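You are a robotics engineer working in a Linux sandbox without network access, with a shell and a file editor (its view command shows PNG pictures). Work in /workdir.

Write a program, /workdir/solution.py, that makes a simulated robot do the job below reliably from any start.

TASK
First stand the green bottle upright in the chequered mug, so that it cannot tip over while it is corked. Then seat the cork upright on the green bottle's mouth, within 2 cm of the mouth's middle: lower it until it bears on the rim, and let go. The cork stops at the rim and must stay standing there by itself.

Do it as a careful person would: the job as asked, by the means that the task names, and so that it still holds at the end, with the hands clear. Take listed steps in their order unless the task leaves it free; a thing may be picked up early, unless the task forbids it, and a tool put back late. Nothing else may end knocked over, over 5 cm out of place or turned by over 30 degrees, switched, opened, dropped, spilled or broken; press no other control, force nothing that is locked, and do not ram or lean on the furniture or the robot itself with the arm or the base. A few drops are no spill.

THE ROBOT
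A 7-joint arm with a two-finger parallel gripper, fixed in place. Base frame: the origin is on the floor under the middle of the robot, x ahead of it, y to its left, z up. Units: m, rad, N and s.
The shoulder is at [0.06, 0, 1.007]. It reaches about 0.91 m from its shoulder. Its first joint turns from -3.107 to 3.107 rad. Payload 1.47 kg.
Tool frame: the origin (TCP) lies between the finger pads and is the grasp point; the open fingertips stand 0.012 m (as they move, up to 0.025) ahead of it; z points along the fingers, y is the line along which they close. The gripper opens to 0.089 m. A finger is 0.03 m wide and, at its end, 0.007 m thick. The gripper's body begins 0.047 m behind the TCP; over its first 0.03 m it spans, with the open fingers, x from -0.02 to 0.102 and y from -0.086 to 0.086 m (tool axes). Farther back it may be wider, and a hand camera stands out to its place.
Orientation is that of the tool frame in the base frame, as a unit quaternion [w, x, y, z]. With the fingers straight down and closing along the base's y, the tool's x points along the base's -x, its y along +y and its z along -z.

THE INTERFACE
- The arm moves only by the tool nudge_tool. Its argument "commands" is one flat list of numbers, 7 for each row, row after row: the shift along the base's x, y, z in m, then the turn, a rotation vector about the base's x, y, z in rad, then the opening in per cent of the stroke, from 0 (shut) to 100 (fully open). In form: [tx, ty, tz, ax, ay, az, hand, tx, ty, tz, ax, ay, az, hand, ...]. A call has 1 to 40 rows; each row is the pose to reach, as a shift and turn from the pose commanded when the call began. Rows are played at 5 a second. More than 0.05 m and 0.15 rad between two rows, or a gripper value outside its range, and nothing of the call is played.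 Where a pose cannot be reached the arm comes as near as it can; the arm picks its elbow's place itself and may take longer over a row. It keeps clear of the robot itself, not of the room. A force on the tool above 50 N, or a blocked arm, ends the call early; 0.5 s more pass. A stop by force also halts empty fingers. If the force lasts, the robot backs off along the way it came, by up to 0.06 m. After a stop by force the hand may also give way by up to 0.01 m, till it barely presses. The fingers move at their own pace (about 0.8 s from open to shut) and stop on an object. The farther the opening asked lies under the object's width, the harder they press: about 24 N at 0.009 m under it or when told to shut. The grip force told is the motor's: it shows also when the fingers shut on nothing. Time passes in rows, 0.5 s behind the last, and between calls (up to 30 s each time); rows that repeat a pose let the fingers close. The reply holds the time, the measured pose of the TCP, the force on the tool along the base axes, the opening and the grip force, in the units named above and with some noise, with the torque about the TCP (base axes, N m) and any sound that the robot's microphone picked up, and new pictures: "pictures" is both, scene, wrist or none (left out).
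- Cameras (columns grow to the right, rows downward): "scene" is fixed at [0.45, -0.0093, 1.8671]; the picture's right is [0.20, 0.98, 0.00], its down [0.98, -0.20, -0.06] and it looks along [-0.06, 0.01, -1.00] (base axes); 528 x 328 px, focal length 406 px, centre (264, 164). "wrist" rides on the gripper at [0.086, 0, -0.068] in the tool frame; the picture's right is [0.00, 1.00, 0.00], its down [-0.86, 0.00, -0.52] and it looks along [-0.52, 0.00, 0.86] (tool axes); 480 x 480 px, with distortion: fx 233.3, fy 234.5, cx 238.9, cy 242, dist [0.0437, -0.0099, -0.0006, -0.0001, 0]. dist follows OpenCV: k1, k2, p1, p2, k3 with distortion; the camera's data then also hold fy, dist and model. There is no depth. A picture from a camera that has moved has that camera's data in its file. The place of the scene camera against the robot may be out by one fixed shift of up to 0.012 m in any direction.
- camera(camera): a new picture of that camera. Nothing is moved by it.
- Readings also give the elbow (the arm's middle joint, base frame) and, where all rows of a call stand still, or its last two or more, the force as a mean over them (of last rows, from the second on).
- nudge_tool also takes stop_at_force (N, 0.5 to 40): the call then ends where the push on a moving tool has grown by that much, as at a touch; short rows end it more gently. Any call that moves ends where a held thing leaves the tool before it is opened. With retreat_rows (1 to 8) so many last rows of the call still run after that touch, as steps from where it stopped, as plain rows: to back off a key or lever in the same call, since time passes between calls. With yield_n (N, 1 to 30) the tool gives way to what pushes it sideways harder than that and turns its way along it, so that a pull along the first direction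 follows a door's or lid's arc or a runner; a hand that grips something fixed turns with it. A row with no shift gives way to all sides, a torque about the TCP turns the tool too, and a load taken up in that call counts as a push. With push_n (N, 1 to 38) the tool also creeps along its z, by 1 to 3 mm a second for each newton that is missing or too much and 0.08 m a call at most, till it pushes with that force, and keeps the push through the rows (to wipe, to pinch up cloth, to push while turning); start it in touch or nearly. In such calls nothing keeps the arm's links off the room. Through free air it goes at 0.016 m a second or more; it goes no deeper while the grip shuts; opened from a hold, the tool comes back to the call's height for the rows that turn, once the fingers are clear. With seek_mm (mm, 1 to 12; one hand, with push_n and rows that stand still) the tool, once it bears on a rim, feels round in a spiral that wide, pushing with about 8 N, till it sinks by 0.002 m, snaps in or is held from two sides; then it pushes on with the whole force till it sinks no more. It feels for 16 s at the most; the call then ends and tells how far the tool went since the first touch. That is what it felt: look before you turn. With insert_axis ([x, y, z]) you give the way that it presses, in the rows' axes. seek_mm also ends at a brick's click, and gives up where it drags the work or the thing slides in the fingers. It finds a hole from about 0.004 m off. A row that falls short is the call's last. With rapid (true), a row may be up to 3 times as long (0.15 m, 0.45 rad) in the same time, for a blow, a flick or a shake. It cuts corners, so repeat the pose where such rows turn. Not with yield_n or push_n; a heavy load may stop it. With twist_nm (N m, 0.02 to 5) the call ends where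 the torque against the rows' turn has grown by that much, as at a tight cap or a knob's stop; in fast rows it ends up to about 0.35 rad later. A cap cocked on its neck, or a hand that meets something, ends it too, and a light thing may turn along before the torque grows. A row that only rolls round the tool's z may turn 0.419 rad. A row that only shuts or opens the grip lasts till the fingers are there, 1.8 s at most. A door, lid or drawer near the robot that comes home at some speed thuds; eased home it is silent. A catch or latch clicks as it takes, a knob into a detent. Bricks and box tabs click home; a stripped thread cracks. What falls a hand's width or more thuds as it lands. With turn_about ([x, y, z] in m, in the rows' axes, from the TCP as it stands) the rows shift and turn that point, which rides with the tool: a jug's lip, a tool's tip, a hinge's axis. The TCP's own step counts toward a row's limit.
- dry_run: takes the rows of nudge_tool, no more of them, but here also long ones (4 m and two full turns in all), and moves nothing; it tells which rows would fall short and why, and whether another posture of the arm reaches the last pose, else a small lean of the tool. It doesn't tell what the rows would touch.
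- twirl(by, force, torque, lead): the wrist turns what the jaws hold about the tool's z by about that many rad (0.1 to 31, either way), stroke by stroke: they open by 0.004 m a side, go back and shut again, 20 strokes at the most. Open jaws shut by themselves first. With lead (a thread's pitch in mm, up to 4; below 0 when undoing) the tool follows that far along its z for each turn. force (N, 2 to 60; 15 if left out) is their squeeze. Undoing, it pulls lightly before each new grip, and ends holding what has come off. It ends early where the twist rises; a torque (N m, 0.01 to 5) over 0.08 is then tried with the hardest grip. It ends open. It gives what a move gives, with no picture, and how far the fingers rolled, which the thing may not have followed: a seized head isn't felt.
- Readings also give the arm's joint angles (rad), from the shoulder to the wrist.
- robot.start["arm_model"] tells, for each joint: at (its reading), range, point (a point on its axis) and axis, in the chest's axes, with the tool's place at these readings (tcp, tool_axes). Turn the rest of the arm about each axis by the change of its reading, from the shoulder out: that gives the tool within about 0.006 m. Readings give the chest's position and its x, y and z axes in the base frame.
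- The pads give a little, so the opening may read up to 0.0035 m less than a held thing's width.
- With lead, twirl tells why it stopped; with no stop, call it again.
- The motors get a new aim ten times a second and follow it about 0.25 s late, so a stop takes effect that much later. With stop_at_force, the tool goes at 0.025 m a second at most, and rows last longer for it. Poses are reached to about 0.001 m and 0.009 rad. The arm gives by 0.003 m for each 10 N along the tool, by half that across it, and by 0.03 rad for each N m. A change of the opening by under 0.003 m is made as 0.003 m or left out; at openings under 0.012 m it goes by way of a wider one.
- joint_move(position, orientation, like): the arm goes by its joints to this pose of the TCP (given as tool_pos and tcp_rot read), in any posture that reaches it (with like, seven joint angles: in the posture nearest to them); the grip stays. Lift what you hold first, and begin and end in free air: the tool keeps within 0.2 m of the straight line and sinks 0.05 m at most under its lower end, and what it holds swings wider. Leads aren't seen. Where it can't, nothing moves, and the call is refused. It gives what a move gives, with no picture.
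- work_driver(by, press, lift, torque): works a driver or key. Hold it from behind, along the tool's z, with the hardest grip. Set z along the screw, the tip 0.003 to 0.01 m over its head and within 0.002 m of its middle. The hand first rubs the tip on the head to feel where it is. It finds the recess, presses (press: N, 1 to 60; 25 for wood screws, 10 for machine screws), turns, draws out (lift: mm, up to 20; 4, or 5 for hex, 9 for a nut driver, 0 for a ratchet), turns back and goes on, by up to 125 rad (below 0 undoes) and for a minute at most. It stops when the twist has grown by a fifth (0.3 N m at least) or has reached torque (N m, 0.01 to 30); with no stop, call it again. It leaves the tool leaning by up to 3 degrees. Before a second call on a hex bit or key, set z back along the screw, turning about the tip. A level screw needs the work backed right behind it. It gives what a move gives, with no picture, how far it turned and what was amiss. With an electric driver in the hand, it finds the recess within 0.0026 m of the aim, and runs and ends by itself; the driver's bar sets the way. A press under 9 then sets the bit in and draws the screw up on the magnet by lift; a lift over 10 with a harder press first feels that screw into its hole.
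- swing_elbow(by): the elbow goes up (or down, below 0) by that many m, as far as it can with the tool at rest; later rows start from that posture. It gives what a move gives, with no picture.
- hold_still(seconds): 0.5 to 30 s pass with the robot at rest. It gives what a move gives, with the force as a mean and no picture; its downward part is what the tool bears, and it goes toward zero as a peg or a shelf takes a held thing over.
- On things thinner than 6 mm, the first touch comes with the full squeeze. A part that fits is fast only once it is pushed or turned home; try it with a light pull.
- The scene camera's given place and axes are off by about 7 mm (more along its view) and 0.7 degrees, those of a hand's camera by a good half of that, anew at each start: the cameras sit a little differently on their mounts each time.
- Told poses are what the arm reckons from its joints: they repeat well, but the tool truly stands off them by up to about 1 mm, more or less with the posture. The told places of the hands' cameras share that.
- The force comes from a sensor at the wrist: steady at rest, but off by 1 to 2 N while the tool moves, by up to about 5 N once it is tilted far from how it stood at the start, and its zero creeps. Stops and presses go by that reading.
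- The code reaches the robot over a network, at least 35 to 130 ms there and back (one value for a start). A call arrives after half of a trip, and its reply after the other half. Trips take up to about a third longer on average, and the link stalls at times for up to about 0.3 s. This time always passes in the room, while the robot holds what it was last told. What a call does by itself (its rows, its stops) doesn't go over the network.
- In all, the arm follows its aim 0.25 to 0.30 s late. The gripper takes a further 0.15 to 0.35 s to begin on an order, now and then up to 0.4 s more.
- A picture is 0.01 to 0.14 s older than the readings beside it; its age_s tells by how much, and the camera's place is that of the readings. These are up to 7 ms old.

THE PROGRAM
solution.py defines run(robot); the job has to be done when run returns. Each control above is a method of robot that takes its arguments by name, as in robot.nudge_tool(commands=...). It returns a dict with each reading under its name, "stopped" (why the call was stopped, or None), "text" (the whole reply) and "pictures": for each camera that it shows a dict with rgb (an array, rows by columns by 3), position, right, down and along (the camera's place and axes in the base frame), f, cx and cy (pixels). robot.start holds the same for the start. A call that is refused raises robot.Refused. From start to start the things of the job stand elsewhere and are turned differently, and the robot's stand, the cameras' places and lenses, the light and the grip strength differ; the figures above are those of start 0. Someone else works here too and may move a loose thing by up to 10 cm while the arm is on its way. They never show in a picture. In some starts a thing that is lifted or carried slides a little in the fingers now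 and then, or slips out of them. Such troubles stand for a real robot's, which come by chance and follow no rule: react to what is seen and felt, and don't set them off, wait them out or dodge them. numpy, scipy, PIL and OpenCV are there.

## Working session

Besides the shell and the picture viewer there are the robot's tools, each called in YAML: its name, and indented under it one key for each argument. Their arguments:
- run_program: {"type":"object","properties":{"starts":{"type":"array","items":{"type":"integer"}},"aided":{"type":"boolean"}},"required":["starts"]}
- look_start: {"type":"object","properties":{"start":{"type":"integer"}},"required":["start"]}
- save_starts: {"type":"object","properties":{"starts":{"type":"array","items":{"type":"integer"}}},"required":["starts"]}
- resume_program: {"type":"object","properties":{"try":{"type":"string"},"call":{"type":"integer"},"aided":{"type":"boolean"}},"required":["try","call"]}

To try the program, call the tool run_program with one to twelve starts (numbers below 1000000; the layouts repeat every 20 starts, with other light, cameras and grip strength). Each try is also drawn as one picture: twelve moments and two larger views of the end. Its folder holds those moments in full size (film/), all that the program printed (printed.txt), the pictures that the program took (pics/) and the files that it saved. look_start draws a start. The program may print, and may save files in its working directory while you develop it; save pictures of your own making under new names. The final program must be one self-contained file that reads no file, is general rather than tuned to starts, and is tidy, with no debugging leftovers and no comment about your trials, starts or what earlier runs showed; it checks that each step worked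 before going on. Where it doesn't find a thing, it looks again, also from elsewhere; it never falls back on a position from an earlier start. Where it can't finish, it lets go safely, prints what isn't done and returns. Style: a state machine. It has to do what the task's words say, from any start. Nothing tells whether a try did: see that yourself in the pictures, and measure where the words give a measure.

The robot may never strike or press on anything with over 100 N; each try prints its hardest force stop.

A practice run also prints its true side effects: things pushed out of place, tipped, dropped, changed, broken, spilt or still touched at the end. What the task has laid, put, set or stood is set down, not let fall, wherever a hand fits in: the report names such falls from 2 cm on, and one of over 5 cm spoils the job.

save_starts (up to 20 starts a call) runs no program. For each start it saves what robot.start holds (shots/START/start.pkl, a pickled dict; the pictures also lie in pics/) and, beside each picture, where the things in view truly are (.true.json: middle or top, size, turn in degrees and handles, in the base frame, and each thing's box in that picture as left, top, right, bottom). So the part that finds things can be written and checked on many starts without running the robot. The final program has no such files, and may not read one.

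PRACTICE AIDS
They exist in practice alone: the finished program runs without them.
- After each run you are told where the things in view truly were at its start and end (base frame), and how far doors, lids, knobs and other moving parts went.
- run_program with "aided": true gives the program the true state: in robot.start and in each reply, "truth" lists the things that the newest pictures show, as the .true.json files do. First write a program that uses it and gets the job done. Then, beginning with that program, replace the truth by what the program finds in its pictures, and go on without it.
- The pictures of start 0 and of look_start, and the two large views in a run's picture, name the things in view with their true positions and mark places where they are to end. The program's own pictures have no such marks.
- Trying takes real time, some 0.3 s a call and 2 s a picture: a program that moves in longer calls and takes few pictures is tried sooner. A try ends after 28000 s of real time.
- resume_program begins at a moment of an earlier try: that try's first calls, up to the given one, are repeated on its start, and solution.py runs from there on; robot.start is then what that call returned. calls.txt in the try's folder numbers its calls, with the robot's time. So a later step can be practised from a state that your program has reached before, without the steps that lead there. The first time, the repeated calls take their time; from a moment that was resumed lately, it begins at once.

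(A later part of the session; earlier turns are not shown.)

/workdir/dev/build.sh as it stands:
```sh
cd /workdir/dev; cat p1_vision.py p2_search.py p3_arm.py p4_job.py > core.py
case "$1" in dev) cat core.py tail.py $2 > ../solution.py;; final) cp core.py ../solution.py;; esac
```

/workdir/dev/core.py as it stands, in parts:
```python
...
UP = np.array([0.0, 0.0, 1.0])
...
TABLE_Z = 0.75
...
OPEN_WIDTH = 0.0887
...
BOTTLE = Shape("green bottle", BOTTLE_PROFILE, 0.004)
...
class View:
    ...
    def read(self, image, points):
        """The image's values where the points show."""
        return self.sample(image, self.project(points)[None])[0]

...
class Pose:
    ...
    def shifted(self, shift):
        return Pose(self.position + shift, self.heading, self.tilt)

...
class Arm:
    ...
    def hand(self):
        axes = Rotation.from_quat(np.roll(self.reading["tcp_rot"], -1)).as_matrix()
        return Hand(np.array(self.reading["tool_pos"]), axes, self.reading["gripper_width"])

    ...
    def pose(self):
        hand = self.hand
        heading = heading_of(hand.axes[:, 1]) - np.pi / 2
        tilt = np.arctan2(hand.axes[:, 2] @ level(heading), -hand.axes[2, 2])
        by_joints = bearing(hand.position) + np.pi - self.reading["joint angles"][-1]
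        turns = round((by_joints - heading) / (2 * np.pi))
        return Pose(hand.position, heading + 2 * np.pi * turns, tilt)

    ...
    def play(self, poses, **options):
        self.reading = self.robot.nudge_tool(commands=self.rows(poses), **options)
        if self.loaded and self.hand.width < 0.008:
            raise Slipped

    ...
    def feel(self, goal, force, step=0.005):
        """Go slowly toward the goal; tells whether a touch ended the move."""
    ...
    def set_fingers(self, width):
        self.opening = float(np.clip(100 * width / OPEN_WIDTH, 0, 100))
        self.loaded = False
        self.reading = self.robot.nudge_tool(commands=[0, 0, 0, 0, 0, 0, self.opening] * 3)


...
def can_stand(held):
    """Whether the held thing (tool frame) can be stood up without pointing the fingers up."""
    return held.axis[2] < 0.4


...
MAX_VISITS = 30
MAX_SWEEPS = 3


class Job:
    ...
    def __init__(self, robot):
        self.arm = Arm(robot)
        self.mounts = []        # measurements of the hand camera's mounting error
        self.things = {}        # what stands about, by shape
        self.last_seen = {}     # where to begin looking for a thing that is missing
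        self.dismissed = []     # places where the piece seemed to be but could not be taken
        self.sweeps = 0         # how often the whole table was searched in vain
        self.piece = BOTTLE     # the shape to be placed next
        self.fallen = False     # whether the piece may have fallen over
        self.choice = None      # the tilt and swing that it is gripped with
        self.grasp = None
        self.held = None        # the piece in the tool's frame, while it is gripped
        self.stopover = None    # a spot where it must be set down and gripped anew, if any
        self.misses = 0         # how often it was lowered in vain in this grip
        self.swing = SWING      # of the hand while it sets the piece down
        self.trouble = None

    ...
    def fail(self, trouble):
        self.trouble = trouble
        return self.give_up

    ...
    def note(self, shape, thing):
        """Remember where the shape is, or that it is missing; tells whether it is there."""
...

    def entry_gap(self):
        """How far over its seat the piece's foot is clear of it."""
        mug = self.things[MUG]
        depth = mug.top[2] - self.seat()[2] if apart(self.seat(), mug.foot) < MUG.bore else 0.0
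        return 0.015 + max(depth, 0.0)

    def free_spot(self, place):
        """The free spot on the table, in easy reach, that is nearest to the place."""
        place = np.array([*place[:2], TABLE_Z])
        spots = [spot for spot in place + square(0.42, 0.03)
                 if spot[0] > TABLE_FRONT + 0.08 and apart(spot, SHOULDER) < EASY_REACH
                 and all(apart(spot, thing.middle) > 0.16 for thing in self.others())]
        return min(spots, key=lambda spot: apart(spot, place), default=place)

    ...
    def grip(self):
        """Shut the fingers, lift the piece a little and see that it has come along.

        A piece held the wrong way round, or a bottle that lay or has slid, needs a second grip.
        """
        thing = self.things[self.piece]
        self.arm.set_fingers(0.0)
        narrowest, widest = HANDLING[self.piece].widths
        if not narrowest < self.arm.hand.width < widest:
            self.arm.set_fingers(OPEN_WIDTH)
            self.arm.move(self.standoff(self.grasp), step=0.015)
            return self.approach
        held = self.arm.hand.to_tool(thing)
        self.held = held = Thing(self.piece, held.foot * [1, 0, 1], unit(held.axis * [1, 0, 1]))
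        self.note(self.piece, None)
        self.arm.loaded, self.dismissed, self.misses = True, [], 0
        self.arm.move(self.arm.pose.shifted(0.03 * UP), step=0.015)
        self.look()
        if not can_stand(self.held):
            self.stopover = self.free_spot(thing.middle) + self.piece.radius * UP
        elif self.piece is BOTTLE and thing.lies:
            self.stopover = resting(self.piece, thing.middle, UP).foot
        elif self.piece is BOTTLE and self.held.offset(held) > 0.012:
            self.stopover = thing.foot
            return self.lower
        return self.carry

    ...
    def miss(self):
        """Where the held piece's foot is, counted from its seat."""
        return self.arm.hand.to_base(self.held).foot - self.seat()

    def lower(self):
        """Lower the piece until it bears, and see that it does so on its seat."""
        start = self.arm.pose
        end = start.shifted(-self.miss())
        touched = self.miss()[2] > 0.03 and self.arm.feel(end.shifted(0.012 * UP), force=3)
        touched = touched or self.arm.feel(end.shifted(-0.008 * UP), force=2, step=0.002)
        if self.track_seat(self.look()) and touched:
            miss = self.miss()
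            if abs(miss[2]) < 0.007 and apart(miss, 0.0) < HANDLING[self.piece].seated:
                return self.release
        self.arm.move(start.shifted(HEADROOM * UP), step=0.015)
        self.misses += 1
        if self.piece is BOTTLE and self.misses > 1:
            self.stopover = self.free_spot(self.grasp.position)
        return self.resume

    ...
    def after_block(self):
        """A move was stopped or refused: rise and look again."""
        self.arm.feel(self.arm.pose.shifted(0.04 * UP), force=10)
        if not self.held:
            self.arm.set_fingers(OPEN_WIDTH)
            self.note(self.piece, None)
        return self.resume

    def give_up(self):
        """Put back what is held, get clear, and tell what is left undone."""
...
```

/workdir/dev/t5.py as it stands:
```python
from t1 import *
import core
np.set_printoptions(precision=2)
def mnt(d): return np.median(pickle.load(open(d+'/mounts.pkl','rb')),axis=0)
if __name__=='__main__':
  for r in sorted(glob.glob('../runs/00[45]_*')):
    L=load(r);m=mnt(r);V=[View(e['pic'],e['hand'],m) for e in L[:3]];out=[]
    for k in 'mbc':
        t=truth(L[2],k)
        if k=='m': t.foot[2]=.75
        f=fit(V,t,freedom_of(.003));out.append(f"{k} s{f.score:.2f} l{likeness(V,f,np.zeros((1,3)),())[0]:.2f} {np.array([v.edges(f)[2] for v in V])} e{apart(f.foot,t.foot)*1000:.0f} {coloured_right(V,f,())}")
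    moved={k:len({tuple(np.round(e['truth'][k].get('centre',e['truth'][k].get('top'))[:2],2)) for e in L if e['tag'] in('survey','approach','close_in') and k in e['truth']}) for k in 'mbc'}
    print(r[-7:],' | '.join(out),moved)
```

```bash
cd /workdir/dev; cat tail.py setup_bottle2.py summ.py t36.py; ls ../runs | tail -30
```

```text
# ================================================================ development recorder
import pickle, time
np.set_printoptions(precision=4, suppress=True, linewidth=200)
_LOG = open('log.txt', 'w'); _SHOTS = []; _J = []
def _say(*a):
    print(*a, file=_LOG, flush=True)
def _fmt(t):
    return 'None' if t is None else f"{t.shape.name[-6:]} {t.foot} ax{np.round(t.axis, 3)} s{t.score:.2f}"
def _truth(r):
    out = {}
    for t in r.get('truth', []) or []:
        n = {'deposit bottle': 'b', 'table mug': 'm', 'bottle cork': 'c'}.get(t['name'])
        if n == 'b' and t['centre'][1] > .26: n = 'brown'
        if n: out[n] = t
    return out
class _Robot:
    def __init__(s, robot):
        s._r = robot; s.start = robot.start; s.Refused = robot.Refused; s.n = 0; s.state = ''
    def __getattr__(s, name):
        def call(**kw):
            s.n += 1
            try: r = getattr(s._r, name)(**kw)
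            except s.Refused as e:
                _say(f'  #{s.n} {name} REFUSED {e}'); raise
            if name == 'camera':
                h = _J[0].arm.hand; T = _truth(r)
                _SHOTS.append(dict(tag=s.state, cam='wrist', pic=r['pictures']['wrist'], p=h.position, R=h.axes, w=h.width, truth=T,
                                   things={k.name: (t.foot, t.axis) for k, t in _J[0].things.items()}))
                _say(f'  #{s.n} shot {len(_SHOTS)-1}', ' '.join(f"{k}{v.get('centre', v.get('top'))}{v.get('tilt', '')}" for k, v in T.items() if k != 'brown'))
            elif name == 'dry_run':
                _say(f'  #{s.n} dry', r['text'][:150])
            else:
                _say(f"  #{s.n} {name} t{r['time_s']} {r['tool_pos']} w{r['gripper_width']} F{r['ft_force']} q{np.round(r['joint angles'], 1)} {(r['stopped'] or '')[:70]}",
                     r['text'][r['text'].find('sound'):][:80].replace('\n', ' ') if 'sound' in r['text'] else '')
            return r
        return call
def _wrap_state(name):
    f = getattr(Job, name)
    def g(self):
        self.arm.robot.state = name; _say(f'== {name} {self.piece.name}'); return f(self)
    g.__name__ = name
    setattr(Job, name, g)
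for _n in 'unfold survey resume find approach close_in grip carry aim lower release check after_slip after_block give_up put_down'.split():
    if hasattr(Job, _n): _wrap_state(_n)
_fit, _search, _depth = fit, search, [0]
def fit(views, thing, *a, **k):
    t = _fit(views, thing, *a, **k)
    if not _depth[0]: _say('     fit', _fmt(t), 'd', np.round((t.foot - thing.foot) * 1000, 1))
    return t
def search(views, shape, *a, **k):
    t0 = time.process_time(); G = _search(views, shape, *a, **k)
    if a[1] > .2: _say('     search', shape.name, a[1], a[-1], len(views), len(G), f'{time.process_time() - t0:.1f}s')
    return G
_best_of = best_of
def best_of(views, guesses, screens):
    _depth[0] = 1; t = _best_of(views, guesses, screens); _depth[0] = 0
    _say('     fit', _fmt(t), *((f'l{likeness(views, t, screens)[0]:.2f}', 'd', np.round((t.foot - guesses[0].foot) * 1000, 1)) if t else (guesses[0].shape.name if guesses else '',)))
    return t
_fih = fit_in_hand
def fit_in_hand(view, held, screens):
    _depth[0] = 1; t = _fih(view, held, screens); _depth[0] = 0
    _say('     fit', _fmt(t), 'inhand d', np.round((t.foot - held.foot) * 1000, 1))
    return t
def run(robot):
    job = Job(_Robot(robot)); _J.append(job)
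    try:
        if '_setup' in globals(): _setup(job)
        job.run()
    finally:
        pickle.dump(_SHOTS, open('log.pkl', 'wb')); pickle.dump(job.mounts, open('mounts.pkl', 'wb'))


def _setup(job):
    """Practice only: let the bottle fall over once, then let the job go on."""
    import random
    rng = random.Random(int(job.arm.robot.start['pictures']['wrist']['rgb'].sum()))
    carry, done = Job.carry, []
    def wrapped(self):
        if self.piece is BOTTLE and not done:
            done.append(1); _say('== DROP bottle')
            m = self.things[MUG].foot
            swing = rng.choice([.25, .3, .5, 5.9])
            c = np.array([rng.uniform(.56, .6), m[1] - .26, .775]); d = level(bearing(c) + swing)
            up = holding(self.held, c - .11 * d, swing)
            up = Pose(up.position, bearing(c) + swing, up.tilt)
            self.arm.move(*self.route(up.raised(1.1)), up)
            p = Pose(up.position, up.heading, up.tilt - .5); p = p.shifted(c - .11 * d - p.position - p.axes @ self.held.foot)
            self.arm.move(p)
            self.arm.set_fingers(.088); self.arm.move(self.arm.pose.shifted(.08 * UP)); self.arm.robot.hold_still(seconds=3)
            raise Slipped
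        return carry(self)
    wrapped.__name__ = 'carry'; Job.carry = wrapped
import sys,glob,re
ab=dict(unfold='',survey='S',resume='',find='FIND',approach='a',close_in='c',grip='g',carry='y',aim='m',lower='l',release='r',check='k|',after_slip='SLIP',after_block='BLOCK',give_up='GIVEUP',put_down='PUT')
for d in sorted(glob.glob(f'/workdir/runs/{sys.argv[1]}_*'),key=lambda s:int(s.split('start')[-1].split('_')[0])):
    try: L=open(d+'/log.txt').read().split('\n')
    except FileNotFoundError: continue
    seq=' '.join(x for x in (ab.get(l.split()[1],l.split()[1]) for l in L if l.startswith('==')) if x)
    F=[l for l in L if l.startswith('     fit') and 'None' not in l]
    g=lambda k,l:float((re.search(' '+k+r'(\d\.\d\d)',l) or [0,1])[1])
    low=[f"{l.split()[1][:3]}{g('s',l)}/{g('l',l)}" for l in F if g('s',l)<.75 or g('l',l)<.33]
    none=sum('fit None' in l for l in L);short=sum('fall short' in l for l in L)
    print(d.split('/')[-1],seq,low,f'none:{none}' if none else '',f'short:{short}' if short else '')
# replay the survey of all logged runs with the present core
from t5 import *
import multiprocessing as mp
cv2.setNumThreads(1)
def work(r):
    try: L=load(r);m=mnt(r)
    except Exception: return None
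    if len(L)<5 or r[8:11]=='012': return None
    V=[View(L[i]['pic'],L[i]['hand'],m) for i in range(3)];T={};o=[];t0=time.process_time()
    for s in (MUG,BOTTLE,OTHER_BOTTLE,CORK):
        sc=list(T.values());t=best_of(V,search(V,s,SHOULDER,.95,sc,False),sc)
        if t: T[s]=t
        old=L[3]['things'].get(s.name)
        o.append('-' if t is None and old is None else 'LOST' if t is None else 'NEW' if old is None else round(float(apart(t.foot,old[0]))*1000))
    return r[8:],o,round(time.process_time()-t0,1)
if __name__=='__main__':
    with mp.Pool(2) as p: R=[x for x in p.map(work,sorted(glob.glob('../runs/00[5-9]_*')+glob.glob('../runs/01[0-8]_*')),1) if x]
    print(len(R),np.mean([x[2] for x in R]))
    for x in R:
        if any(isinstance(v,str) or v>3 for v in x[1]): print(x)
015_start171
015_start179
015_start52
016_start148
016_start153
016_start156
016_start181
016_start184
016_start186
016_start187
016_start190
017_start156
017_start187
017_start191
017_start192
017_start193
017_start195
017_start197
017_start198
018_start103
018_start105
018_start106
018_start109
018_start43
018_start58
019_start109
019_start110
019_start113
019_start114
019_start117
```

```bash
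cd /workdir/runs; python3 ../dev/summ.py 019; grep -v dry 019_start114/log.txt | sed -n 30,140p | cut -c1-210
```

```text
019_start109 S a c g DROP SLIP FIND a c g y m l r a c g y m l r a c g y m l r k| a c g y m l r k| []  
019_start110 S a c g DROP SLIP FIND a c g y BLOCK SLIP FIND a c g y m l r a c g y SLIP FIND a c g y m l r a c g l r a c g l r a c g y m l r k| a c g y m l r k| []  
019_start113 S a c g DROP SLIP FIND a c g y m l r k| a c g y m l r k| []  
019_start114 S a c g l r a c g l r a c g DROP SLIP FIND a c g y m l y m l y m BLOCK y m BLOCK y m BLOCK y m BLOCK y m BLOCK y m BLOCK y m BLOCK y m BLOCK y m BLOCK y m BLOCK y m BLOCK y m BLOCK y m BLOCK y m BLOCK y m BLOCK y m BLOCK y m BLOCK y m BLOCK y m BLOCK y m BLOCK y m BLOCK y m BLOCK y m BLOCK y m BLOCK y m BLOCK y m BLOCK GIVEUP []  
019_start117 S a c g DROP BLOCK y m l r k| a c g y m l r k| []  
  #15 shot 5 b[0.406, -0.226, 0.863]0 m[0.58, 0.06, 0.758] c[0.5, 0.35, 0.765]0
     fit bottle [0.0894 0.0003 0.2129] ax[-0.382  0.001 -0.924] s0.99 inhand d [13.2  0.3 28.4]
== lower green bottle
  #16 nudge_tool t30.1 [0.4057, -0.2263, 0.9811] w0.0273 F[0.1, -0.7, -2.1] q[-0.1 -0.5 -0.5  2.5 -0.1  0.7  2.7] stopped in row 2: the force on the tool changed by as much as was aske 
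  #17 shot 6 b[0.406, -0.226, 0.863]0 m[0.58, 0.06, 0.758] c[0.5, 0.35, 0.765]0
     fit bottle [0.0884 0.0002 0.2128] ax[-0.38   0.002 -0.925] s0.97 inhand d [-1.  -0.1 -0.1]
== release green bottle
  #18 nudge_tool t32.3 [0.4058, -0.2264, 0.9811] w0.0624 F[0.1, -0.6, -0.3] q[-0.1 -0.5 -0.5  2.5 -0.1  0.7  2.7]  
  #19 nudge_tool t34.1 [0.381, -0.2242, 1.041] w0.0624 F[-0.3, -0.7, -0.3] q[-0.2 -0.6 -0.4  2.5 -0.1  0.9  2.7]  
  #20 nudge_tool t35.7 [0.381, -0.2242, 1.041] w0.0883 F[-0.2, -0.7, -0.4] q[-0.2 -0.6 -0.4  2.5 -0.1  0.9  2.7]  
== approach green bottle
  #22 nudge_tool t37.0 [0.3799, -0.2231, 1.0126] w0.0883 F[-0.3, -0.7, 0.1] q[-0.2 -0.6 -0.5  2.5 -0.1  0.8  2.7]  
  #23 shot 7 b[0.406, -0.226, 0.862]0 m[0.58, 0.06, 0.758] c[0.5, 0.35, 0.765]0
     fit bottle [ 0.4062 -0.226   0.75  ] ax[0. 0. 1.] s1.00 l0.69 d [ 1.2 -0.2  0. ]
== close_in green bottle
  #24 nudge_tool t40.7 [0.4066, -0.2259, 0.9496] w0.0883 F[-0.3, -0.2, -0.2] q[-0.1 -0.4 -0.5  2.6 -0.   0.6  2.6]  
  #25 shot 8 b[0.406, -0.226, 0.862]0 m[0.58, 0.06, 0.758] c[0.5, 0.35, 0.765]0
     fit bottle [ 0.406  -0.2262  0.75  ] ax[0. 0. 1.] s0.95 l0.65 d [-0.2 -0.2  0. ]
== grip green bottle
  #26 nudge_tool t43.3 [0.4065, -0.2258, 0.9498] w0.0281 F[-0.1, -0.6, -0.2] q[-0.1 -0.4 -0.5  2.6 -0.   0.6  2.6]  
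  #27 nudge_tool t44.9 [0.4066, -0.2259, 0.9805] w0.0273 F[-0.4, 0.1, 1.6] q[-0.1 -0.5 -0.5  2.5 -0.   0.7  2.6]  
  #28 shot 9 b[0.407, -0.225, 0.863]0 m[0.58, 0.06, 0.758] c[0.5, 0.35, 0.765]0
     fit bottle [ 0.0876 -0.0006  0.2123] ax[-0.375  0.002 -0.927] s0.98 inhand d [12.5 -0.6 27.1]
== lower green bottle
  #29 nudge_tool t46.3 [0.4063, -0.2254, 0.9804] w0.0273 F[0.0, -0.1, 1.0] q[-0.1 -0.5 -0.5  2.5 -0.   0.7  2.6] stopped in row 3: the force on the tool changed by as much as was aske 
  #30 shot 10 b[0.407, -0.225, 0.863]0 m[0.58, 0.06, 0.758] c[0.5, 0.35, 0.765]0
     fit bottle [ 0.0879 -0.0003  0.2121] ax[-0.374  0.003 -0.927] s0.98 inhand d [ 0.3  0.3 -0.2]
== release green bottle
  #31 nudge_tool t48.4 [0.4062, -0.2256, 0.9803] w0.0624 F[0.0, -0.4, 0.0] q[-0.1 -0.5 -0.5  2.5 -0.1  0.7  2.6]  
  #32 nudge_tool t50.2 [0.3818, -0.2235, 1.0411] w0.0624 F[-0.2, -0.5, -0.4] q[-0.2 -0.6 -0.4  2.4 -0.1  0.9  2.7]  
  #33 nudge_tool t52.0 [0.3818, -0.2235, 1.0411] w0.0883 F[-0.3, -0.5, -0.5] q[-0.2 -0.6 -0.4  2.4 -0.1  0.9  2.7]  
== approach green bottle
  #35 nudge_tool t53.4 [0.3802, -0.223, 1.0123] w0.0883 F[-0.3, -0.5, -0.2] q[-0.2 -0.6 -0.4  2.5 -0.1  0.8  2.6]  
  #36 shot 11 b[0.406, -0.227, 0.862]0 m[0.58, 0.06, 0.758] c[0.5, 0.35, 0.765]0
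     fit bottle [ 0.4058 -0.2262  0.75  ] ax[0. 0. 1.] s0.97 l0.69 d [ 0.8 -1.6  0. ]
== close_in green bottle
  #37 nudge_tool t57.2 [0.4059, -0.2258, 0.9499] w0.0888 F[-0.1, 0.0, -0.1] q[-0.1 -0.4 -0.5  2.6 -0.   0.6  2.6]  
  #38 shot 12 b[0.406, -0.227, 0.862]0 m[0.58, 0.06, 0.758] c[0.5, 0.35, 0.765]0
     fit bottle [ 0.4053 -0.2259  0.75  ] ax[0. 0. 1.] s0.94 l0.64 d [-0.6  0.3  0. ]
== grip green bottle
  #39 nudge_tool t59.8 [0.406, -0.2255, 0.9499] w0.0275 F[-0.3, -0.8, 0.0] q[-0.1 -0.4 -0.5  2.6 -0.   0.6  2.6]  
  #40 nudge_tool t61.2 [0.4059, -0.2254, 0.9794] w0.0275 F[0.0, -0.4, -3.1] q[-0.1 -0.5 -0.5  2.5 -0.   0.7  2.6]  
  #41 shot 13 b[0.406, -0.226, 0.892]0 m[0.58, 0.06, 0.758] c[0.5, 0.35, 0.765]0
     fit bottle [ 0.0745 -0.0007  0.1867] ax[-0.37   0.002 -0.929] s0.88 inhand d [-0.8 -0.7  1.6]
== DROP bottle
  #42 nudge_tool t64.6 [0.4823, -0.2153, 0.9763] w0.0275 F[-0.4, -0.8, -3.0] q[ 0.  -0.2 -0.5  2.3  0.2  0.7  2.4]  
  #43 nudge_tool t66.7 [0.5779, -0.2008, 0.9513] w0.0275 F[0.4, -0.3, -3.2] q[ 0.1  0.4 -0.5  1.6  0.2  1.3  2.5]  
  #44 nudge_tool t68.9 [0.5778, -0.2011, 0.9515] w0.0875 F[-0.2, -0.7, -0.4] q[ 0.1  0.4 -0.5  1.6  0.2  1.3  2.5]  
  #45 nudge_tool t70.4 [0.5774, -0.2005, 1.0318] w0.0875 F[-0.1, -0.2, -0.2] q[ 0.1  0.4 -0.5  1.4  0.1  1.5  2.5]  
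  #46 hold_still t73.9 [0.5774, -0.2004, 1.0315] w0.0875 F[0.0, -0.3, -0.2] q[ 0.1  0.4 -0.5  1.4  0.1  1.5  2.5]  
== after_slip green bottle
  #47 nudge_tool t76.0 [0.5494, -0.0499, 1.0999] w0.0875 F[-0.3, -0.4, -0.3] q[ 0.3  0.1 -0.4  1.6  0.   1.5  2.6]  
  #48 nudge_tool t77.2 [0.5495, -0.0497, 1.0998] w0.0875 F[-0.2, -0.3, -0.3] q[ 0.3  0.1 -0.4  1.6  0.   1.5  2.6]  
== resume green bottle
== find green bottle
  #50 nudge_tool t78.3 [0.5495, -0.0497, 1.0999] w0.0875 F[-0.2, -0.4, -0.3] q[ 0.3  0.1 -0.4  1.6  0.   1.5  2.6]  
  #51 shot 14 b[0.625, -0.194, 0.78]90 m[0.58, 0.06, 0.758] c[0.5, 0.35, 0.765]0
  #53 nudge_tool t80.8 [0.3881, -0.1424, 1.1002] w0.0875 F[-0.2, -0.4, 0.0] q[ 0.1 -0.5 -0.4  2.1 -0.2  1.5  2.8]  
  #54 shot 15 b[0.625, -0.194, 0.78]90 m[0.58, 0.06, 0.758] c[0.5, 0.35, 0.765]0
  #56 nudge_tool t83.2 [0.4294, -0.3245, 1.0999] w0.0875 F[-0.2, -0.3, 0.0] q[-0.   0.1 -0.7  1.6  0.   1.5  2.6]  
  #57 shot 16 b[0.625, -0.194, 0.78]90 m[0.58, 0.06, 0.758] c[0.5, 0.35, 0.765]0
     search green bottle 0.25 True 3 8 42.1s
     fit bottle [ 0.5128 -0.2093  0.7792] ax[0.989 0.145 0.   ] s0.99 l0.76 d [ -65.7 -269.2   21.2]
== resume green bottle
== approach green bottle
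  #58 nudge_tool t114.5 [0.4258, -0.3212, 1.1497] w0.0875 F[-0.1, -0.3, -0.3] q[-0.   0.1 -0.8  1.4  0.1  1.6  2.6]  
  #59 joint_move t118.8 [0.4524, -0.1487, 1.1497] w0.0875 F[-0.3, -0.1, -0.5] q[-0.4 -0.2  0.   1.7  0.   1.6 -0.5]  
  #61 nudge_tool t122.4 [0.5852, -0.1986, 0.8463] w0.0875 F[0.2, -0.6, -0.1] q[-0.5  0.3  0.1  2.2  1.2  0.3 -1.6]  
  #62 shot 17 b[0.625, -0.194, 0.78]90 m[0.58, 0.06, 0.758] c[0.5, 0.35, 0.765]0
     fit bottle [ 0.5153 -0.211   0.7792] ax[0.99  0.144 0.   ] s0.99 l0.73 d [ 2.5 -1.8  0. ]
== close_in green bottle
  #63 nudge_tool t130.2 [0.6317, -0.1944, 0.7834] w0.0875 F[0.0, -0.7, 0.2] q[-0.5  0.5  0.2  2.   1.3  0.2 -1.7]  
  #64 shot 18 b[0.625, -0.194, 0.78]90 m[0.58, 0.06, 0.758] c[0.5, 0.35, 0.765]0
     fit bottle [ 0.5143 -0.21    0.7792] ax[0.99  0.138 0.   ] s0.99 l0.75 d [-1.  1.  0.]
== grip green bottle
  #65 nudge_tool t135.4 [0.6317, -0.1945, 0.7835] w0.0589 F[-0.4, -0.5, 0.1] q[-0.5  0.5  0.2  2.   1.3  0.2 -1.7]  
  #66 nudge_tool t136.8 [0.6315, -0.194, 0.8136] w0.0589 F[-0.4, -0.6, -3.0] q[-0.4  0.5  0.1  2.   1.2  0.2 -1.6]  
  #67 shot 19 b[0.625, -0.195, 0.81]90 m[0.58, 0.06, 0.758] c[0.5, 0.35, 0.765]0
     fit bottle [-0.0996 -0.0005 -0.0644] ax[0.819 0.011 0.573] s0.97 inhand d [-0.1 -0.5  0. ]
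== carry green bottle
  #69 nudge_tool t143.1 [0.5384, -0.2893, 1.0178] w0.0589 F[-0.2, -0.5, -3.0] q[-0.2  0.1 -0.2  1.9 -0.7  1.1  1.6]  
  #70 nudge_tool t145.9 [0.5223, -0.3045, 0.8231] w0.0589 F[0.2, -0.1, -2.9] q[-0.2  0.5 -0.2  1.9 -0.7  0.9  2. ]  
  #71 shot 20 b[0.525, -0.298, 0.818]84 m[0.58, 0.06, 0.758] c[0.5, 0.35, 0.765]0
     fit bottle [-0.0988 -0.0015 -0.0618] ax[0.822 0.01  0.569] s0.89 inhand d [ 0.8 -0.9  2.6]
== aim green bottle
  #72 nudge_tool t147.6 [0.5223, -0.3028, 0.8001] w0.0589 F[0.2, -0.5, -3.2] q[-0.2  0.5 -0.2  1.9 -0.7  0.8  2.1]  
  #73 shot 21 b[0.525, -0.296, 0.795]84 m[0.58, 0.06, 0.758] c[0.5, 0.35, 0.765]0
     fit bottle [-0.0998 -0.0016 -0.0608] ax[0.824 0.009 0.566] s0.91 inhand d [-1.  -0.1  1. ]
== lower green bottle
  #74 nudge_tool t149.3 [0.5233, -0.3031, 0.7962] w0.0589 F[-0.1, -0.4, -2.9] q[-0.2  0.6 -0.2  1.9 -0.7  0.8  2.1] stopped in row 4: the force on the tool changed by as much as was aske 
  #75 shot 22 b[0.526, -0.296, 0.791]84 m[0.58, 0.06, 0.758] c[0.5, 0.35, 0.765]0
     fit bottle [-0.0997 -0.0011 -0.06  ] ax[0.826 0.006 0.564] s0.89 inhand d [0.1 0.5 0.7]
  #76 nudge_tool t150.8 [0.5222, -0.3022, 0.8252] w0.0589 F[0.1, -0.3, -2.8] q[-0.2  0.5 -0.2  1.9 -0.7  0.9  2. ]  
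== resume green bottle
== carry green bottle
  #78 nudge_tool t156.7 [0.4499, -0.208, 0.8255] w0.0589 F[-0.4, -0.3, -2.7] q[-0.1  0.5 -0.3  1.8 -0.2  1.4  2.7]  
  #79 shot 23 b[0.457, -0.207, 0.82]80 m[0.58, 0.06, 0.758] c[0.5, 0.35, 0.765]0
     fit bottle [-0.1002 -0.0013 -0.0621] ax[0.827 0.011 0.562] s0.81 inhand d [-0.4 -0.1 -2.1]
== aim green bottle
  #80 nudge_tool t158.4 [0.4485, -0.2078, 0.7999] w0.0589 F[-0.2, 0.2, -0.4] q[-0.1  0.6 -0.3  1.8 -0.1  1.3  2.7]  
  #81 shot 24 b[0.456, -0.207, 0.795]82 m[0.58, 0.06, 0.758] c[0.5, 0.35, 0.765]0
     fit bottle [-0.0997 -0.0016 -0.0645] ax[0.829 0.013 0.558] s0.79 inhand d [ 0.4 -0.4 -2.4]
== lower green bottle
  #82 nudge_tool t159.7 [0.448, -0.2077, 0.7997] w0.0589 F[-0.3, -0.1, -2.8] q[-0.1  0.6 -0.3  1.8 -0.1  1.3  2.7] stopped in row 2: the force on the tool changed by as much as was aske 
  #83 shot 25 b[0.456, -0.207, 0.794]82 m[0.58, 0.06, 0.758] c[0.5, 0.35, 0.765]0
     fit bottle [-0.0993 -0.002  -0.0687] ax[0.832 0.014 0.554] s0.87 inhand d [ 0.4 -0.4 -4.2]
  #84 nudge_tool t161.2 [0.4488, -0.2076, 0.826] w0.0589 F[-0.4, -0.1, -3.2] q[-0.1  0.5 -0.3  1.8 -0.2  1.4  2.7]  
== resume green bottle
== carry green bottle
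  #86 nudge_tool t162.5 [0.4505, -0.2072, 0.7881] w0.0589 F[-0.6, -1.1, 0.7] q[-0.1  0.6 -0.3  1.8 -0.1  1.3  2.7]  
  #87 shot 26 b[0.458, -0.206, 0.783]88 m[0.58, 0.06, 0.758] c[0.5, 0.35, 0.765]0
```

```bash
cd /workdir/runs; grep -h -o "stopped in row [0-9]*: .*" */log.txt | sed 's/row [0-9]*/row N/' | cut -c1-90 | sort | uniq -c | sort -rn | head -20; grep -h "held thing" */log.txt | cut -c1-220 | head -40; grep -n -B3 -A8 "== after_block" 019_start110/log.txt | cut -c1-220;  grep -n -B6 -A8 "== after_block" 019_start117/log.txt | cut -c1-220
```

```text
    219 stopped in row N: the force on the tool changed by as much as was aske 
    108 stopped in row N: the force on the tool changed by as much as was ask 
     29 stopped in row N: the held thing left the tool; the commanded pose is  
      6 stopped in row N: the force on the tool passed its limit at 52 N (the  
      5 stopped in row N: the held thing left the tool; the commanded pose is 
      4 stopped in row N: the force on the tool passed its limit at 53 N (the  
      4 stopped in row N: the force on the tool passed its limit at 50 N (the  
      2 stopped in row N: the force on the tool passed its limit at 54 N (the  
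      1 stopped in row N: the force on the tool passed its limit at 51 N (the  
      1 stopped in row N: the arm was blocked; the commanded pose is now the  
      1 stopped in row N: the arm was blocked (upper arm on something outside) 
  #38 nudge_tool t62.4 [0.5705, 0.3385, 1.0466] w0.0 F[-0.2, 0.1, 0.3] q[0.4 0.2 0.2 1.6 0.2 1.  2.6] stopped in row 11: the held thing left the tool; the commanded pose is 
  #38 nudge_tool t61.9 [0.5169, 0.3382, 1.0456] w0.0 F[-0.1, 0.4, 0.0] q[0.4 0.1 0.2 1.8 0.2 0.9 2.5] stopped in row 11: the held thing left the tool; the commanded pose is 
  #40 nudge_tool t59.5 [0.5034, 0.3902, 1.0433] w0.0 F[0.0, 0.4, 0.3] q[0.4 0.2 0.3 1.7 0.2 1.  2.5] stopped in row 9: the held thing left the tool; the commanded pose is  
  #38 nudge_tool t58.9 [0.5003, 0.4013, 0.9328] w0.0 F[0.3, 0.3, -0.4] q[0.4 0.3 0.3 1.9 0.1 0.7 2.5] stopped in row 5: the held thing left the tool; the commanded pose is  
  #55 nudge_tool t80.3 [0.5221, 0.3916, 1.0447] w0.0 F[0.4, 0.8, 0.5] q[0.4 0.2 0.2 1.7 0.2 1.  2.5] stopped in row 9: the held thing left the tool; the commanded pose is  
  #72 nudge_tool t99.7 [0.5087, 0.4116, 0.9331] w0.0 F[0.4, 0.2, 0.2] q[0.5 0.3 0.2 1.9 0.2 0.7 2.5] stopped in row 5: the held thing left the tool; the commanded pose is  
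  #38 nudge_tool t64.7 [0.5011, 0.3479, 1.0277] w0.0 F[-0.7, -0.3, -0.5] q[0.5 0.1 0.1 1.8 0.2 1.  2.4] stopped in row 10: the held thing left the tool; the commanded pose is 
  #120 nudge_tool t196.1 [0.5427, 0.2917, 1.0984] w0.0 F[-0.3, 0.3, -0.1] q[ 0.6  0.3 -0.1  1.2  0.   1.6 -1.1] stopped in row 17: the held thing left the tool; the commanded pose is 
  #38 nudge_tool t66.2 [0.4998, 0.4001, 0.9852] w0.0 F[0.3, 0.3, 0.9] q[0.4 0.2 0.3 1.9 0.2 0.8 2.5] stopped in row 7: the held thing left the tool; the commanded pose is  
  #69 nudge_tool t136.9 [0.437, 0.388, 1.0436] w0.0 F[-0.3, 0.3, 0.4] q[ 0.4 -0.   0.3  1.9  0.2  0.9  2.5] stopped in row 9: the held thing left the tool; the commanded pose is  
  #89 nudge_tool t175.0 [0.5166, 0.338, 1.0456] w0.0 F[-0.3, 0.8, 0.6] q[-0.1  0.1  0.7  1.8  0.2  0.9  2.5] stopped in row 11: the held thing left the tool; the commanded pose is 
  #17 nudge_tool t33.0 [0.8274, -0.1409, 1.0745] w0.0 F[0.1, 0.2, 0.2] q[-0.   0.6 -0.3  1.3  1.4  0.6  1.7] stopped in row 4: the held thing left the tool; the commanded pose is  
  #39 nudge_tool t63.8 [0.4513, 0.3013, 0.9972] w0.0 F[0.1, 0.1, 0.6] q[ 0.6 -0.1  0.   2.2  0.2  0.8  2.4] stopped in row 7: the held thing left the tool; the commanded pose is  
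  #36 nudge_tool t63.9 [0.5003, 0.301, 0.8156] w0.0 F[-1.2, -0.7, -0.3] q[0.2 0.3 0.4 2.3 0.2 0.3 2.4] stopped in row 4: the held thing left the tool; the commanded pose is  
  #20 nudge_tool t29.3 [0.4314, -0.2344, 1.0141] w0.0 F[0.3, 0.2, 0.6] q[-0.  -0.4 -0.6  2.4 -0.1  0.8  2.7] stopped in row 3: the held thing left the tool; the commanded pose is  
  #20 nudge_tool t32.1 [0.665, -0.2194, 1.0087] w0.0 F[0.0, -0.3, 0.0] q[-0.1  0.3 -0.3  1.6  0.4  0.9  2.4] stopped in row 2: the held thing left the tool; the commanded pose is  
  #22 nudge_tool t36.3 [0.709, -0.3663, 1.0186] w0.0 F[0.3, -0.3, 0.5] q[-0.4  0.5 -0.3  1.5  1.1  0.6  1.8] stopped in row 3: the held thing left the tool; the commanded pose is  
  #22 nudge_tool t37.1 [0.8421, -0.1505, 1.019] w0.0 F[-0.3, 0.2, -0.4] q[-0.1  0.7 -0.2  1.3  1.4  0.6  1.6] stopped in row 3: the held thing left the tool; the commanded pose is  
  #17 nudge_tool t26.4 [0.4344, -0.2348, 1.0752] w0.0 F[0.2, 0.7, 0.4] q[-0.1 -0.4 -0.5  2.2 -0.   1.   2.7] stopped in row 5: the held thing left the tool; the commanded pose is  
  #17 nudge_tool t29.6 [0.4458, -0.2489, 1.069] w0.0 F[-0.2, -0.2, -0.7] q[-0.1 -0.4 -0.5  2.2 -0.   0.9  2.7] stopped in row 4: the held thing left the tool; the commanded pose is  
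  #32 nudge_tool t53.3 [0.7913, -0.1169, 1.0676] w0.0 F[-0.1, 0.6, 0.8] q[ 0.   0.5 -0.3  1.5  1.   0.7  1.9] stopped in row 4: the held thing left the tool; the commanded pose is  
  #38 nudge_tool t61.0 [0.5019, 0.3008, 0.9961] w0.0 F[-0.2, 0.0, -0.2] q[ 0.2 -0.   0.3  2.1  0.3  0.8  2.4] stopped in row 7: the held thing left the tool; the commanded pose is  
  #90 nudge_tool t138.1 [0.4232, 0.0072, 1.1493] w0.0 F[0.3, -0.6, 0.1] q[ 0.1 -0.8 -0.2  2.4  0.2  1.   2.5] stopped in row 8: the held thing left the tool; the commanded pose is  
  #17 nudge_tool t25.6 [0.5024, -0.2652, 1.0756] w0.0 F[-0.2, -0.4, -0.1] q[-0.1 -0.2 -0.5  2.   0.2  1.   2.5] stopped in row 5: the held thing left the tool; the commanded pose is  
  #72 nudge_tool t121.4 [0.5504, 0.3995, 1.0285] w0.0 F[-0.6, -0.3, 0.0] q[0.5 0.3 0.2 1.5 0.1 1.  2.5] stopped in row 9: the held thing left the tool; the commanded pose is  
  #51 nudge_tool t81.2 [0.5006, 0.3504, 0.8905] w0.0 F[0.8, 0.4, -0.6] q[0.1 0.3 0.6 2.1 0.1 0.5 2.5] stopped in row 3: the held thing left the tool; the commanded pose is  
  #17 nudge_tool t25.6 [0.4004, -0.2816, 1.0775] w0.0 F[-0.8, 0.3, -0.2] q[-0.1 -0.5 -0.6  2.2 -0.1  1.   2.7] stopped in row 6: the held thing left the tool; the commanded pose is  
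  #51 nudge_tool t85.2 [0.5003, 0.3979, 1.0266] w0.0 F[0.3, 0.0, 0.2] q[0.2 0.2 0.5 1.7 0.1 1.  2.5] stopped in row 9: the held thing left the tool; the commanded pose is  
  #51 nudge_tool t78.5 [0.5018, 0.3016, 0.918] w0.0 F[0.3, 0.2, -0.4] q[0.3 0.1 0.3 2.2 0.3 0.6 2.4] stopped in row 4: the held thing left the tool; the commanded pose is  
  #99 nudge_tool t153.8 [0.5566, -0.0056, 1.0169] w0.0 F[0.5, 0.0, 0.1] q[ 0.6 -0.4 -0.7  2.5  1.8  0.5  0.8] stopped in row 7: the held thing left the tool; the commanded pose is  
  #38 nudge_tool t61.0 [0.5006, 0.3499, 0.9833] w0.0 F[0.0, -0.4, -0.4] q[0.4 0.1 0.2 2.  0.2 0.8 2.5] stopped in row 7: the held thing left the tool; the commanded pose is  
  #16 nudge_tool t32.0 [0.5889, -0.2085, 1.0559] w0.0 F[0.2, -0.1, -0.5] q[-0.   0.1 -0.4  1.8  0.3  0.9  2.5] stopped in row 5: the held thing left the tool; the commanded pose is  
  #39 nudge_tool t94.6 [0.7604, -0.1437, 0.9265] w0.0099 F[0.7, -0.4, -0.3] q[-0.2  0.6 -0.   1.5  0.7  0.7 -1.2] stopped in row 4: the held thing left the tool; the commanded pose is  
  #86 nudge_tool t213.7 [0.5364, -0.244, 0.9276] w0.0 F[0.5, 0.1, 0.0] q[-0.5  0.4 -0.1  1.7  0.5  1.3 -2.1] stopped in row 4: the held thing left the tool; the commanded pose is  
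68-== carry green bottle
69-  #38 dry every row is in reach
70-  #39 nudge_tool t94.6 [0.7604, -0.1437, 0.9265] w0.0099 F[0.7, -0.4, -0.3] q[-0.2  0.6 -0.   1.5  0.7  0.7 -1.2] stopped in row 4: the held thing left the tool; the commanded pose is  
71:== after_block green bottle
72-  #40 nudge_tool t97.1 [0.76, -0.1441, 0.9668] w0.0 F[0.8, -0.4, -0.1] q[-0.2  0.6 -0.1  1.5  0.7  0.8 -1.1]  
73-== after_slip green bottle
74-  #41 nudge_tool t99.3 [0.6759, -0.1141, 1.1498] w0.0 F[0.9, -0.4, -0.2] q[-0.2  0.2 -0.1  1.5  0.5  1.  -0.9]  
75-  #42 joint_move t104.2 [0.4781, 0.0352, 1.1499] w0.0 F[-0.1, 0.3, -0.4] q[-0.  -0.2  0.1  1.7  0.   1.6  2.6]  
76-  #43 nudge_tool t105.9 [0.5806, 0.0442, 1.0995] w0.0 F[-0.2, -0.2, -0.1] q[ 0.   0.2  0.1  1.5 -0.   1.5  2.7]  
77-  #44 nudge_tool t108.1 [0.5804, 0.0442, 1.0997] w0.0888 F[-0.2, -0.2, -0.2] q[ 0.   0.2  0.1  1.5 -0.   1.5  2.7]  
78-== resume green bottle
79-== find green bottle
29-  #13 nudge_tool t26.3 [0.7095, -0.365, 0.9502] w0.0276 F[0.1, -0.2, 0.2] q[-0.3  0.6 -0.4  1.5  1.3  0.6  1.6]  
30-  #14 nudge_tool t27.7 [0.7098, -0.3644, 0.9802] w0.0276 F[-0.2, -0.1, -2.7] q[-0.3  0.6 -0.4  1.5  1.3  0.6  1.7]  
31-  #15 shot 5 b[0.708, -0.365, 0.892]0 m[0.63, 0.01, 0.758] c[0.55, 0.3, 0.765]0
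32-     fit bottle [ 0.153  -0.0003  0.1286] ax[-0.766  0.    -0.643] s0.86 inhand d [-1.2 -0.3  1. ]
33-== DROP bottle
34-  #16 nudge_tool t31.2 [0.6699, -0.33, 1.0575] w0.0276 F[-0.3, -0.2, -2.8] q[-0.8  1.1 -0.1  0.3  1.   1.8  1.6]  
35:== after_block green bottle
36-  #17 nudge_tool t32.3 [0.668, -0.3294, 1.0621] w0.0276 F[-0.5, -0.5, -3.0] q[-0.8  1.1 -0.1  0.3  1.   1.8  1.6]  
37-== resume green bottle
38-== carry green bottle
39-  #18 dry every row is in reach
40-  #19 nudge_tool t35.5 [0.6443, -0.0848, 1.0899] w0.0276 F[-0.2, -0.2, -3.0] q[-0.3 -0.  -0.   2.   1.   0.7  1.7]  
41-  #20 shot 6 b[0.643, -0.086, 1.002]0 m[0.63, 0.01, 0.758] c[0.55, 0.3, 0.765]0
42-     fit bottle [ 0.1544 -0.0015  0.1277] ax[-0.766  0.006 -0.643] s0.91 inhand d [ 1.4 -1.2 -0.9]
43-== aim green bottle
```

```bash
cd /workdir/dev; mkdir -p bak3; cp p*.py bak3/; python3 - <<'E'
p='p4_job.py'; s=open(p).read()
def rep(a,b):
    global s
    assert s.count(a)==1,(a,s.count(a)); s=s.replace(a,b)
rep('''MAX_SWEEPS = 3
''','''MAX_SWEEPS = 3
MAX_BLOCKS = 4
''')
rep('''        self.piece = BOTTLE     # the shape''','''        self.blocks = 0         # how often a move did not get to its end
        self.piece = BOTTLE     # the shape''')
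rep('''    def entry_gap(self):
''','''    def slack(self):
        """How far off its seat's height the piece may touch down; held on its side, it sags."""
        return 0.007 if can_stand(self.held) else 0.025

    def entry_gap(self):
''')
rep("return 0.015 + max(depth, 0.0)","return 0.008 + self.slack() + max(depth, 0.0)")
rep('''    def free_spot(self, place):
        """The free spot on the table, in easy reach, that is nearest to the place."""
        place = np.array([*place[:2], TABLE_Z])
''','''    def free_spot(self, place):
        """The nearest spot to the place, free and in easy reach, for the held piece's foot."""
        place = np.array([*place[:2], TABLE_Z + (0 if can_stand(self.held) else self.piece.radius)])
''')
rep("self.stopover = self.free_spot(thing.middle) + self.piece.radius * UP","self.stopover = self.free_spot(thing.middle)")
rep("if abs(miss[2]) < 0.007 and apart","if abs(miss[2]) < self.slack() and apart")
rep('''        """A move was stopped or refused: rise and look again."""
        self.arm.feel(self.arm.pose.shifted(0.04 * UP), force=10)
        if not self.held:
            self.arm.set_fingers(OPEN_WIDTH)
            self.note(self.piece, None)
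        return self.resume
''','''        """A move was stopped or refused: rise and look again."""
        self.blocks += 1
        self.arm.feel(self.arm.pose.shifted(0.04 * UP), force=10)
        if not self.held:
            self.arm.set_fingers(OPEN_WIDTH)
            self.note(self.piece, None)
        return self.resume if self.blocks < MAX_BLOCKS else self.fail("the arm keeps being stopped")
''')
open(p,'w').write(s)
p='p3_arm.py'; s=open(p).read()
rep("self.hand.width < 0.008","self.hand.width < 0.012")
open(p,'w').write(s)
E
sh build.sh dev setup_bottle2.py; awk 'length>100' core.py; python3 -c "import ast;ast.parse(open('/workdir/solution.py').read())"; grep -l "arm was blocked" ../runs/*/log.txt
```

```text
../runs/015_start153/log.txt
../runs/015_start171/log.txt
```

run_program:
  starts: [114,109,121,126]
  aided: true

```text
start 114: the program ran to its end; ended at 154 s after 76 calls; force stops 0; side effects: none; picture: runs/020_start114/film.png
truly, at the start (base frame, m): deposit bottle middle [0.406, -0.226, 0.862], turned -64.0 degrees; table mug top [0.58, 0.06, 0.758], turned -75.0 degrees; bottle cork middle [0.5, 0.35, 0.765], turned -90.0 degrees
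truly, at the end (base frame, m): deposit bottle middle [0.578, 0.059, 0.87], turned -27.0 degrees; bottle cork middle [0.577, 0.059, 0.998], turned -121.0 degrees; chequered mug middle [0.585, 0.042, 0.802], turned -75.0 degrees; place mat middle [0.546, 0.073, 0.751], turned -90.0 degrees
The green bottle has slipped out of the fingers.
The green bottle stands in the mug and the cork stands on its mouth.

start 109: the program ran to its end; ended at 236 s after 121 calls; force stops 0; side effects: none; picture: runs/020_start109/film.png
truly, at the start (base frame, m): deposit bottle middle [0.38, -0.305, 0.862], turned -126.0 degrees; table mug top [0.53, 0.01, 0.758], turned -75.0 degrees; bottle cork middle [0.45, 0.3, 0.765], turned -90.0 degrees
truly, at the end (base frame, m): deposit bottle middle [0.529, 0.01, 0.87], turned -144.0 degrees; bottle cork middle [0.531, 0.01, 0.998], turned -126.0 degrees; chequered mug middle [0.535, -0.008, 0.802], turned -75.0 degrees; place mat middle [0.496, 0.024, 0.751], turned -90.0 degrees
The green bottle has slipped out of the fingers.
The green bottle stands in the mug and the cork stands on its mouth.

start 121: the program ran to its end; ended at 352 s after 162 calls; force stops 0; side effects: none; picture: runs/020_start121/film.png
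truly, at the start (base frame, m): deposit bottle middle [0.802, -0.232, 0.862], turned -111.0 degrees; table mug top [0.58, 0.01, 0.758], turned -75.0 degrees; bottle cork middle [0.5, 0.3, 0.765], turned -90.0 degrees
truly, at the end (base frame, m): deposit bottle middle [0.58, 0.009, 0.87], turned -144.0 degrees; bottle cork middle [0.581, 0.009, 0.998], turned -124.0 degrees; chequered mug middle [0.585, -0.008, 0.802], turned -75.0 degrees; place mat middle [0.546, 0.023, 0.751], turned -90.0 degrees
The green bottle has slipped out of the fingers.
The green bottle stands in the mug and the cork stands on its mouth.

start 126: the program ran to its end; ended at 93 s after 54 calls; force stops 0; side effects: none; picture: runs/020_start126/film.png
truly, at the start (base frame, m): deposit bottle middle [0.816, -0.1, 0.862], turned 131.0 degrees; table mug top [0.63, 0.06, 0.758], turned -75.0 degrees; bottle cork middle [0.55, 0.35, 0.765], turned -90.0 degrees; chequered mug middle [0.635, 0.042, 0.802], turned -75.0 degrees; place mat middle [0.596, 0.073, 0.751], turned -90.0 degrees
truly, at the end (base frame, m): deposit bottle middle [0.633, 0.062, 0.87], turned 144.0 degrees; bottle cork middle [0.634, 0.063, 0.998], turned -120.0 degrees; chequered mug middle [0.635, 0.042, 0.802], turned -75.0 degrees; place mat middle [0.596, 0.073, 0.751], turned -90.0 degrees
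The green bottle stands in the mug and the cork stands on its mouth.
```

```bash
cd /workdir/runs; python3 ../dev/summ.py 020; grep -B8 -A3 "arm was blocked" 015_start153/log.txt 015_start171/log.txt | cut -c1-240; grep -A4 -B4 "== after_block" 020_start126/log.txt | cut -c1-200
```

```text
020_start109 S a c g DROP SLIP FIND a c g y m l r a c g y m l r a c g y m l r k| a c g y m l r k| []  
020_start114 S a c g DROP SLIP FIND a c g y m l r k| a c g y m l r k| []  
020_start121 S a c c g DROP SLIP FIND a c g y m l r a c a a c a a c a a c g y m l r a c g y m l r k| a c g y m l r k| []  
020_start126 S a c g DROP BLOCK y m l r k| a c g y m l r k| ['ed0.71/0.72']  
015_start153/log.txt-  #241 nudge_tool t617.3 [0.378, 0.1962, 0.8255] w0.0889 F[-0.1, -0.2, -0.5] q[ 0.5  0.1 -0.1  2.3  0.2  1.  -2.8]  
015_start153/log.txt-  #242 shot 65 b[0.63, 0.059, 0.87]0 m[0.63, 0.06, 0.758] c[0.615, 0.24, 0.763]94
015_start153/log.txt-     fit cork [0.3471 0.0594 0.7618] ax[ 0.996  0.064 -0.067] s0.87 l0.43 d [  13.6 -135.3    0. ]
015_start153/log.txt-     fit cork [0.3763 0.061  0.7618] ax[-0.993 -0.097 -0.067] s0.83 d [-0.7 -0.3  0. ]
015_start153/log.txt-== approach cork
015_start153/log.txt-  #243 nudge_tool t621.0 [0.3783, 0.196, 1.1503] w0.0889 F[-0.2, -0.3, -0.2] q[ 0.5 -0.  -0.1  1.5  0.1  2.  -2.7]  
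015_start153/log.txt-  #244 joint_move t624.9 [0.3317, 0.0565, 1.1499] w0.0889 F[-0.1, -0.2, -0.5] q[ 0.2 -0.6  0.   2.1  0.   1.7  0.1]  
015_start153/log.txt-  #245 dry every row is in reach
015_start153/log.txt:  #246 nudge_tool t626.6 [0.3324, 0.0564, 1.0463] w0.0889 F[-0.5, 0.1, -0.4] q[ 0.2 -1.   0.   2.6 -0.   1.2  0.1] stopped in row 6: the arm was blocked (upper arm on something outside) 
015_start153/log.txt-== after_block cork
015_start153/log.txt-  #247 nudge_tool t629.0 [0.3322, 0.0565, 1.0857] w0.0889 F[-0.3, -0.4, -0.6] q[ 0.2 -0.9  0.   2.5 -0.   1.3  0.1]  
015_start153/log.txt-  #248 nudge_tool t630.2 [0.3322, 0.0566, 1.0854] w0.0889 F[-0.2, -0.4, -0.5] q[ 0.2 -0.9  0.   2.5 -0.   1.3  0.1]  
--
015_start171/log.txt-     fit cork [0.5308 0.2991 0.7618] ax[ 0.989  0.132 -0.067] s0.72 d [ 1.5 -2.2  0. ]
015_start171/log.txt-== grip cork
015_start171/log.txt-  #62 nudge_tool t108.3 [0.5314, 0.3015, 0.7813] w0.0224 F[0.4, -0.6, 0.4] q[ 0.6  0.5 -0.   2.1 -0.6  0.4  1.2]  
015_start171/log.txt-  #63 nudge_tool t109.6 [0.5312, 0.3017, 0.8102] w0.0224 F[0.3, -0.5, -0.6] q[ 0.6  0.4  0.   2.1 -0.6  0.4  1.1]  
015_start171/log.txt-  #64 shot 19 b[0.578, 0.11, 0.87]0 m[0.58, 0.11, 0.758] c[0.547, 0.301, 0.792]94
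015_start171/log.txt-     fit cork [ 0.0209 -0.0006  0.0266] ax[-0.964  0.004 -0.265] s0.94 inhand d [ 1.3 -0.6 -1.3]
015_start171/log.txt-== DROP cork
015_start171/log.txt-  #65 nudge_tool t115.6 [0.55, 0.3075, 1.0637] w0.0224 F[0.0, -0.3, -0.3] q[0.3 0.4 0.1 1.2 0.3 1.6 1.3]  
015_start171/log.txt:  #66 nudge_tool t120.5 [0.5753, 0.3179, 0.8823] w0.0217 F[0.2, -0.7, -0.2] q[0.2 0.4 0.1 1.9 1.3 0.9 0.9] stopped in row 22: the arm was blocked; the commanded pose is now the  
015_start171/log.txt-== after_block cork
015_start171/log.txt-  #67 nudge_tool t122.9 [0.5754, 0.3183, 0.9226] w0.0217 F[0.1, -0.8, -0.3] q[0.2 0.4 0.1 1.9 1.2 0.9 1.1]  
015_start171/log.txt-== resume cork
  #15 shot 5 b[0.816, -0.1, 0.892]0 m[0.63, 0.06, 0.758] c[0.55, 0.35, 0.765]0
     fit bottle [ 0.1545 -0.0001  0.1272] ax[-0.766 -0.001 -0.643] s0.97 inhand d [-0.2 -0.1  0.1]
== DROP bottle
  #16 nudge_tool t36.9 [0.7496, -0.1024, 1.0571] w0.0277 F[-0.7, 0.4, -2.3] q[-0.4  1.1 -0.1  0.4  0.9  1.7  1.6]  
== after_block green bottle
  #17 nudge_tool t38.1 [0.7486, -0.101, 1.0663] w0.0277 F[-0.9, 0.3, -2.2] q[-0.4  1.1 -0.   0.4  0.9  1.7  1.6]  
== resume green bottle
== carry green bottle
  #18 dry every row is in reach
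```

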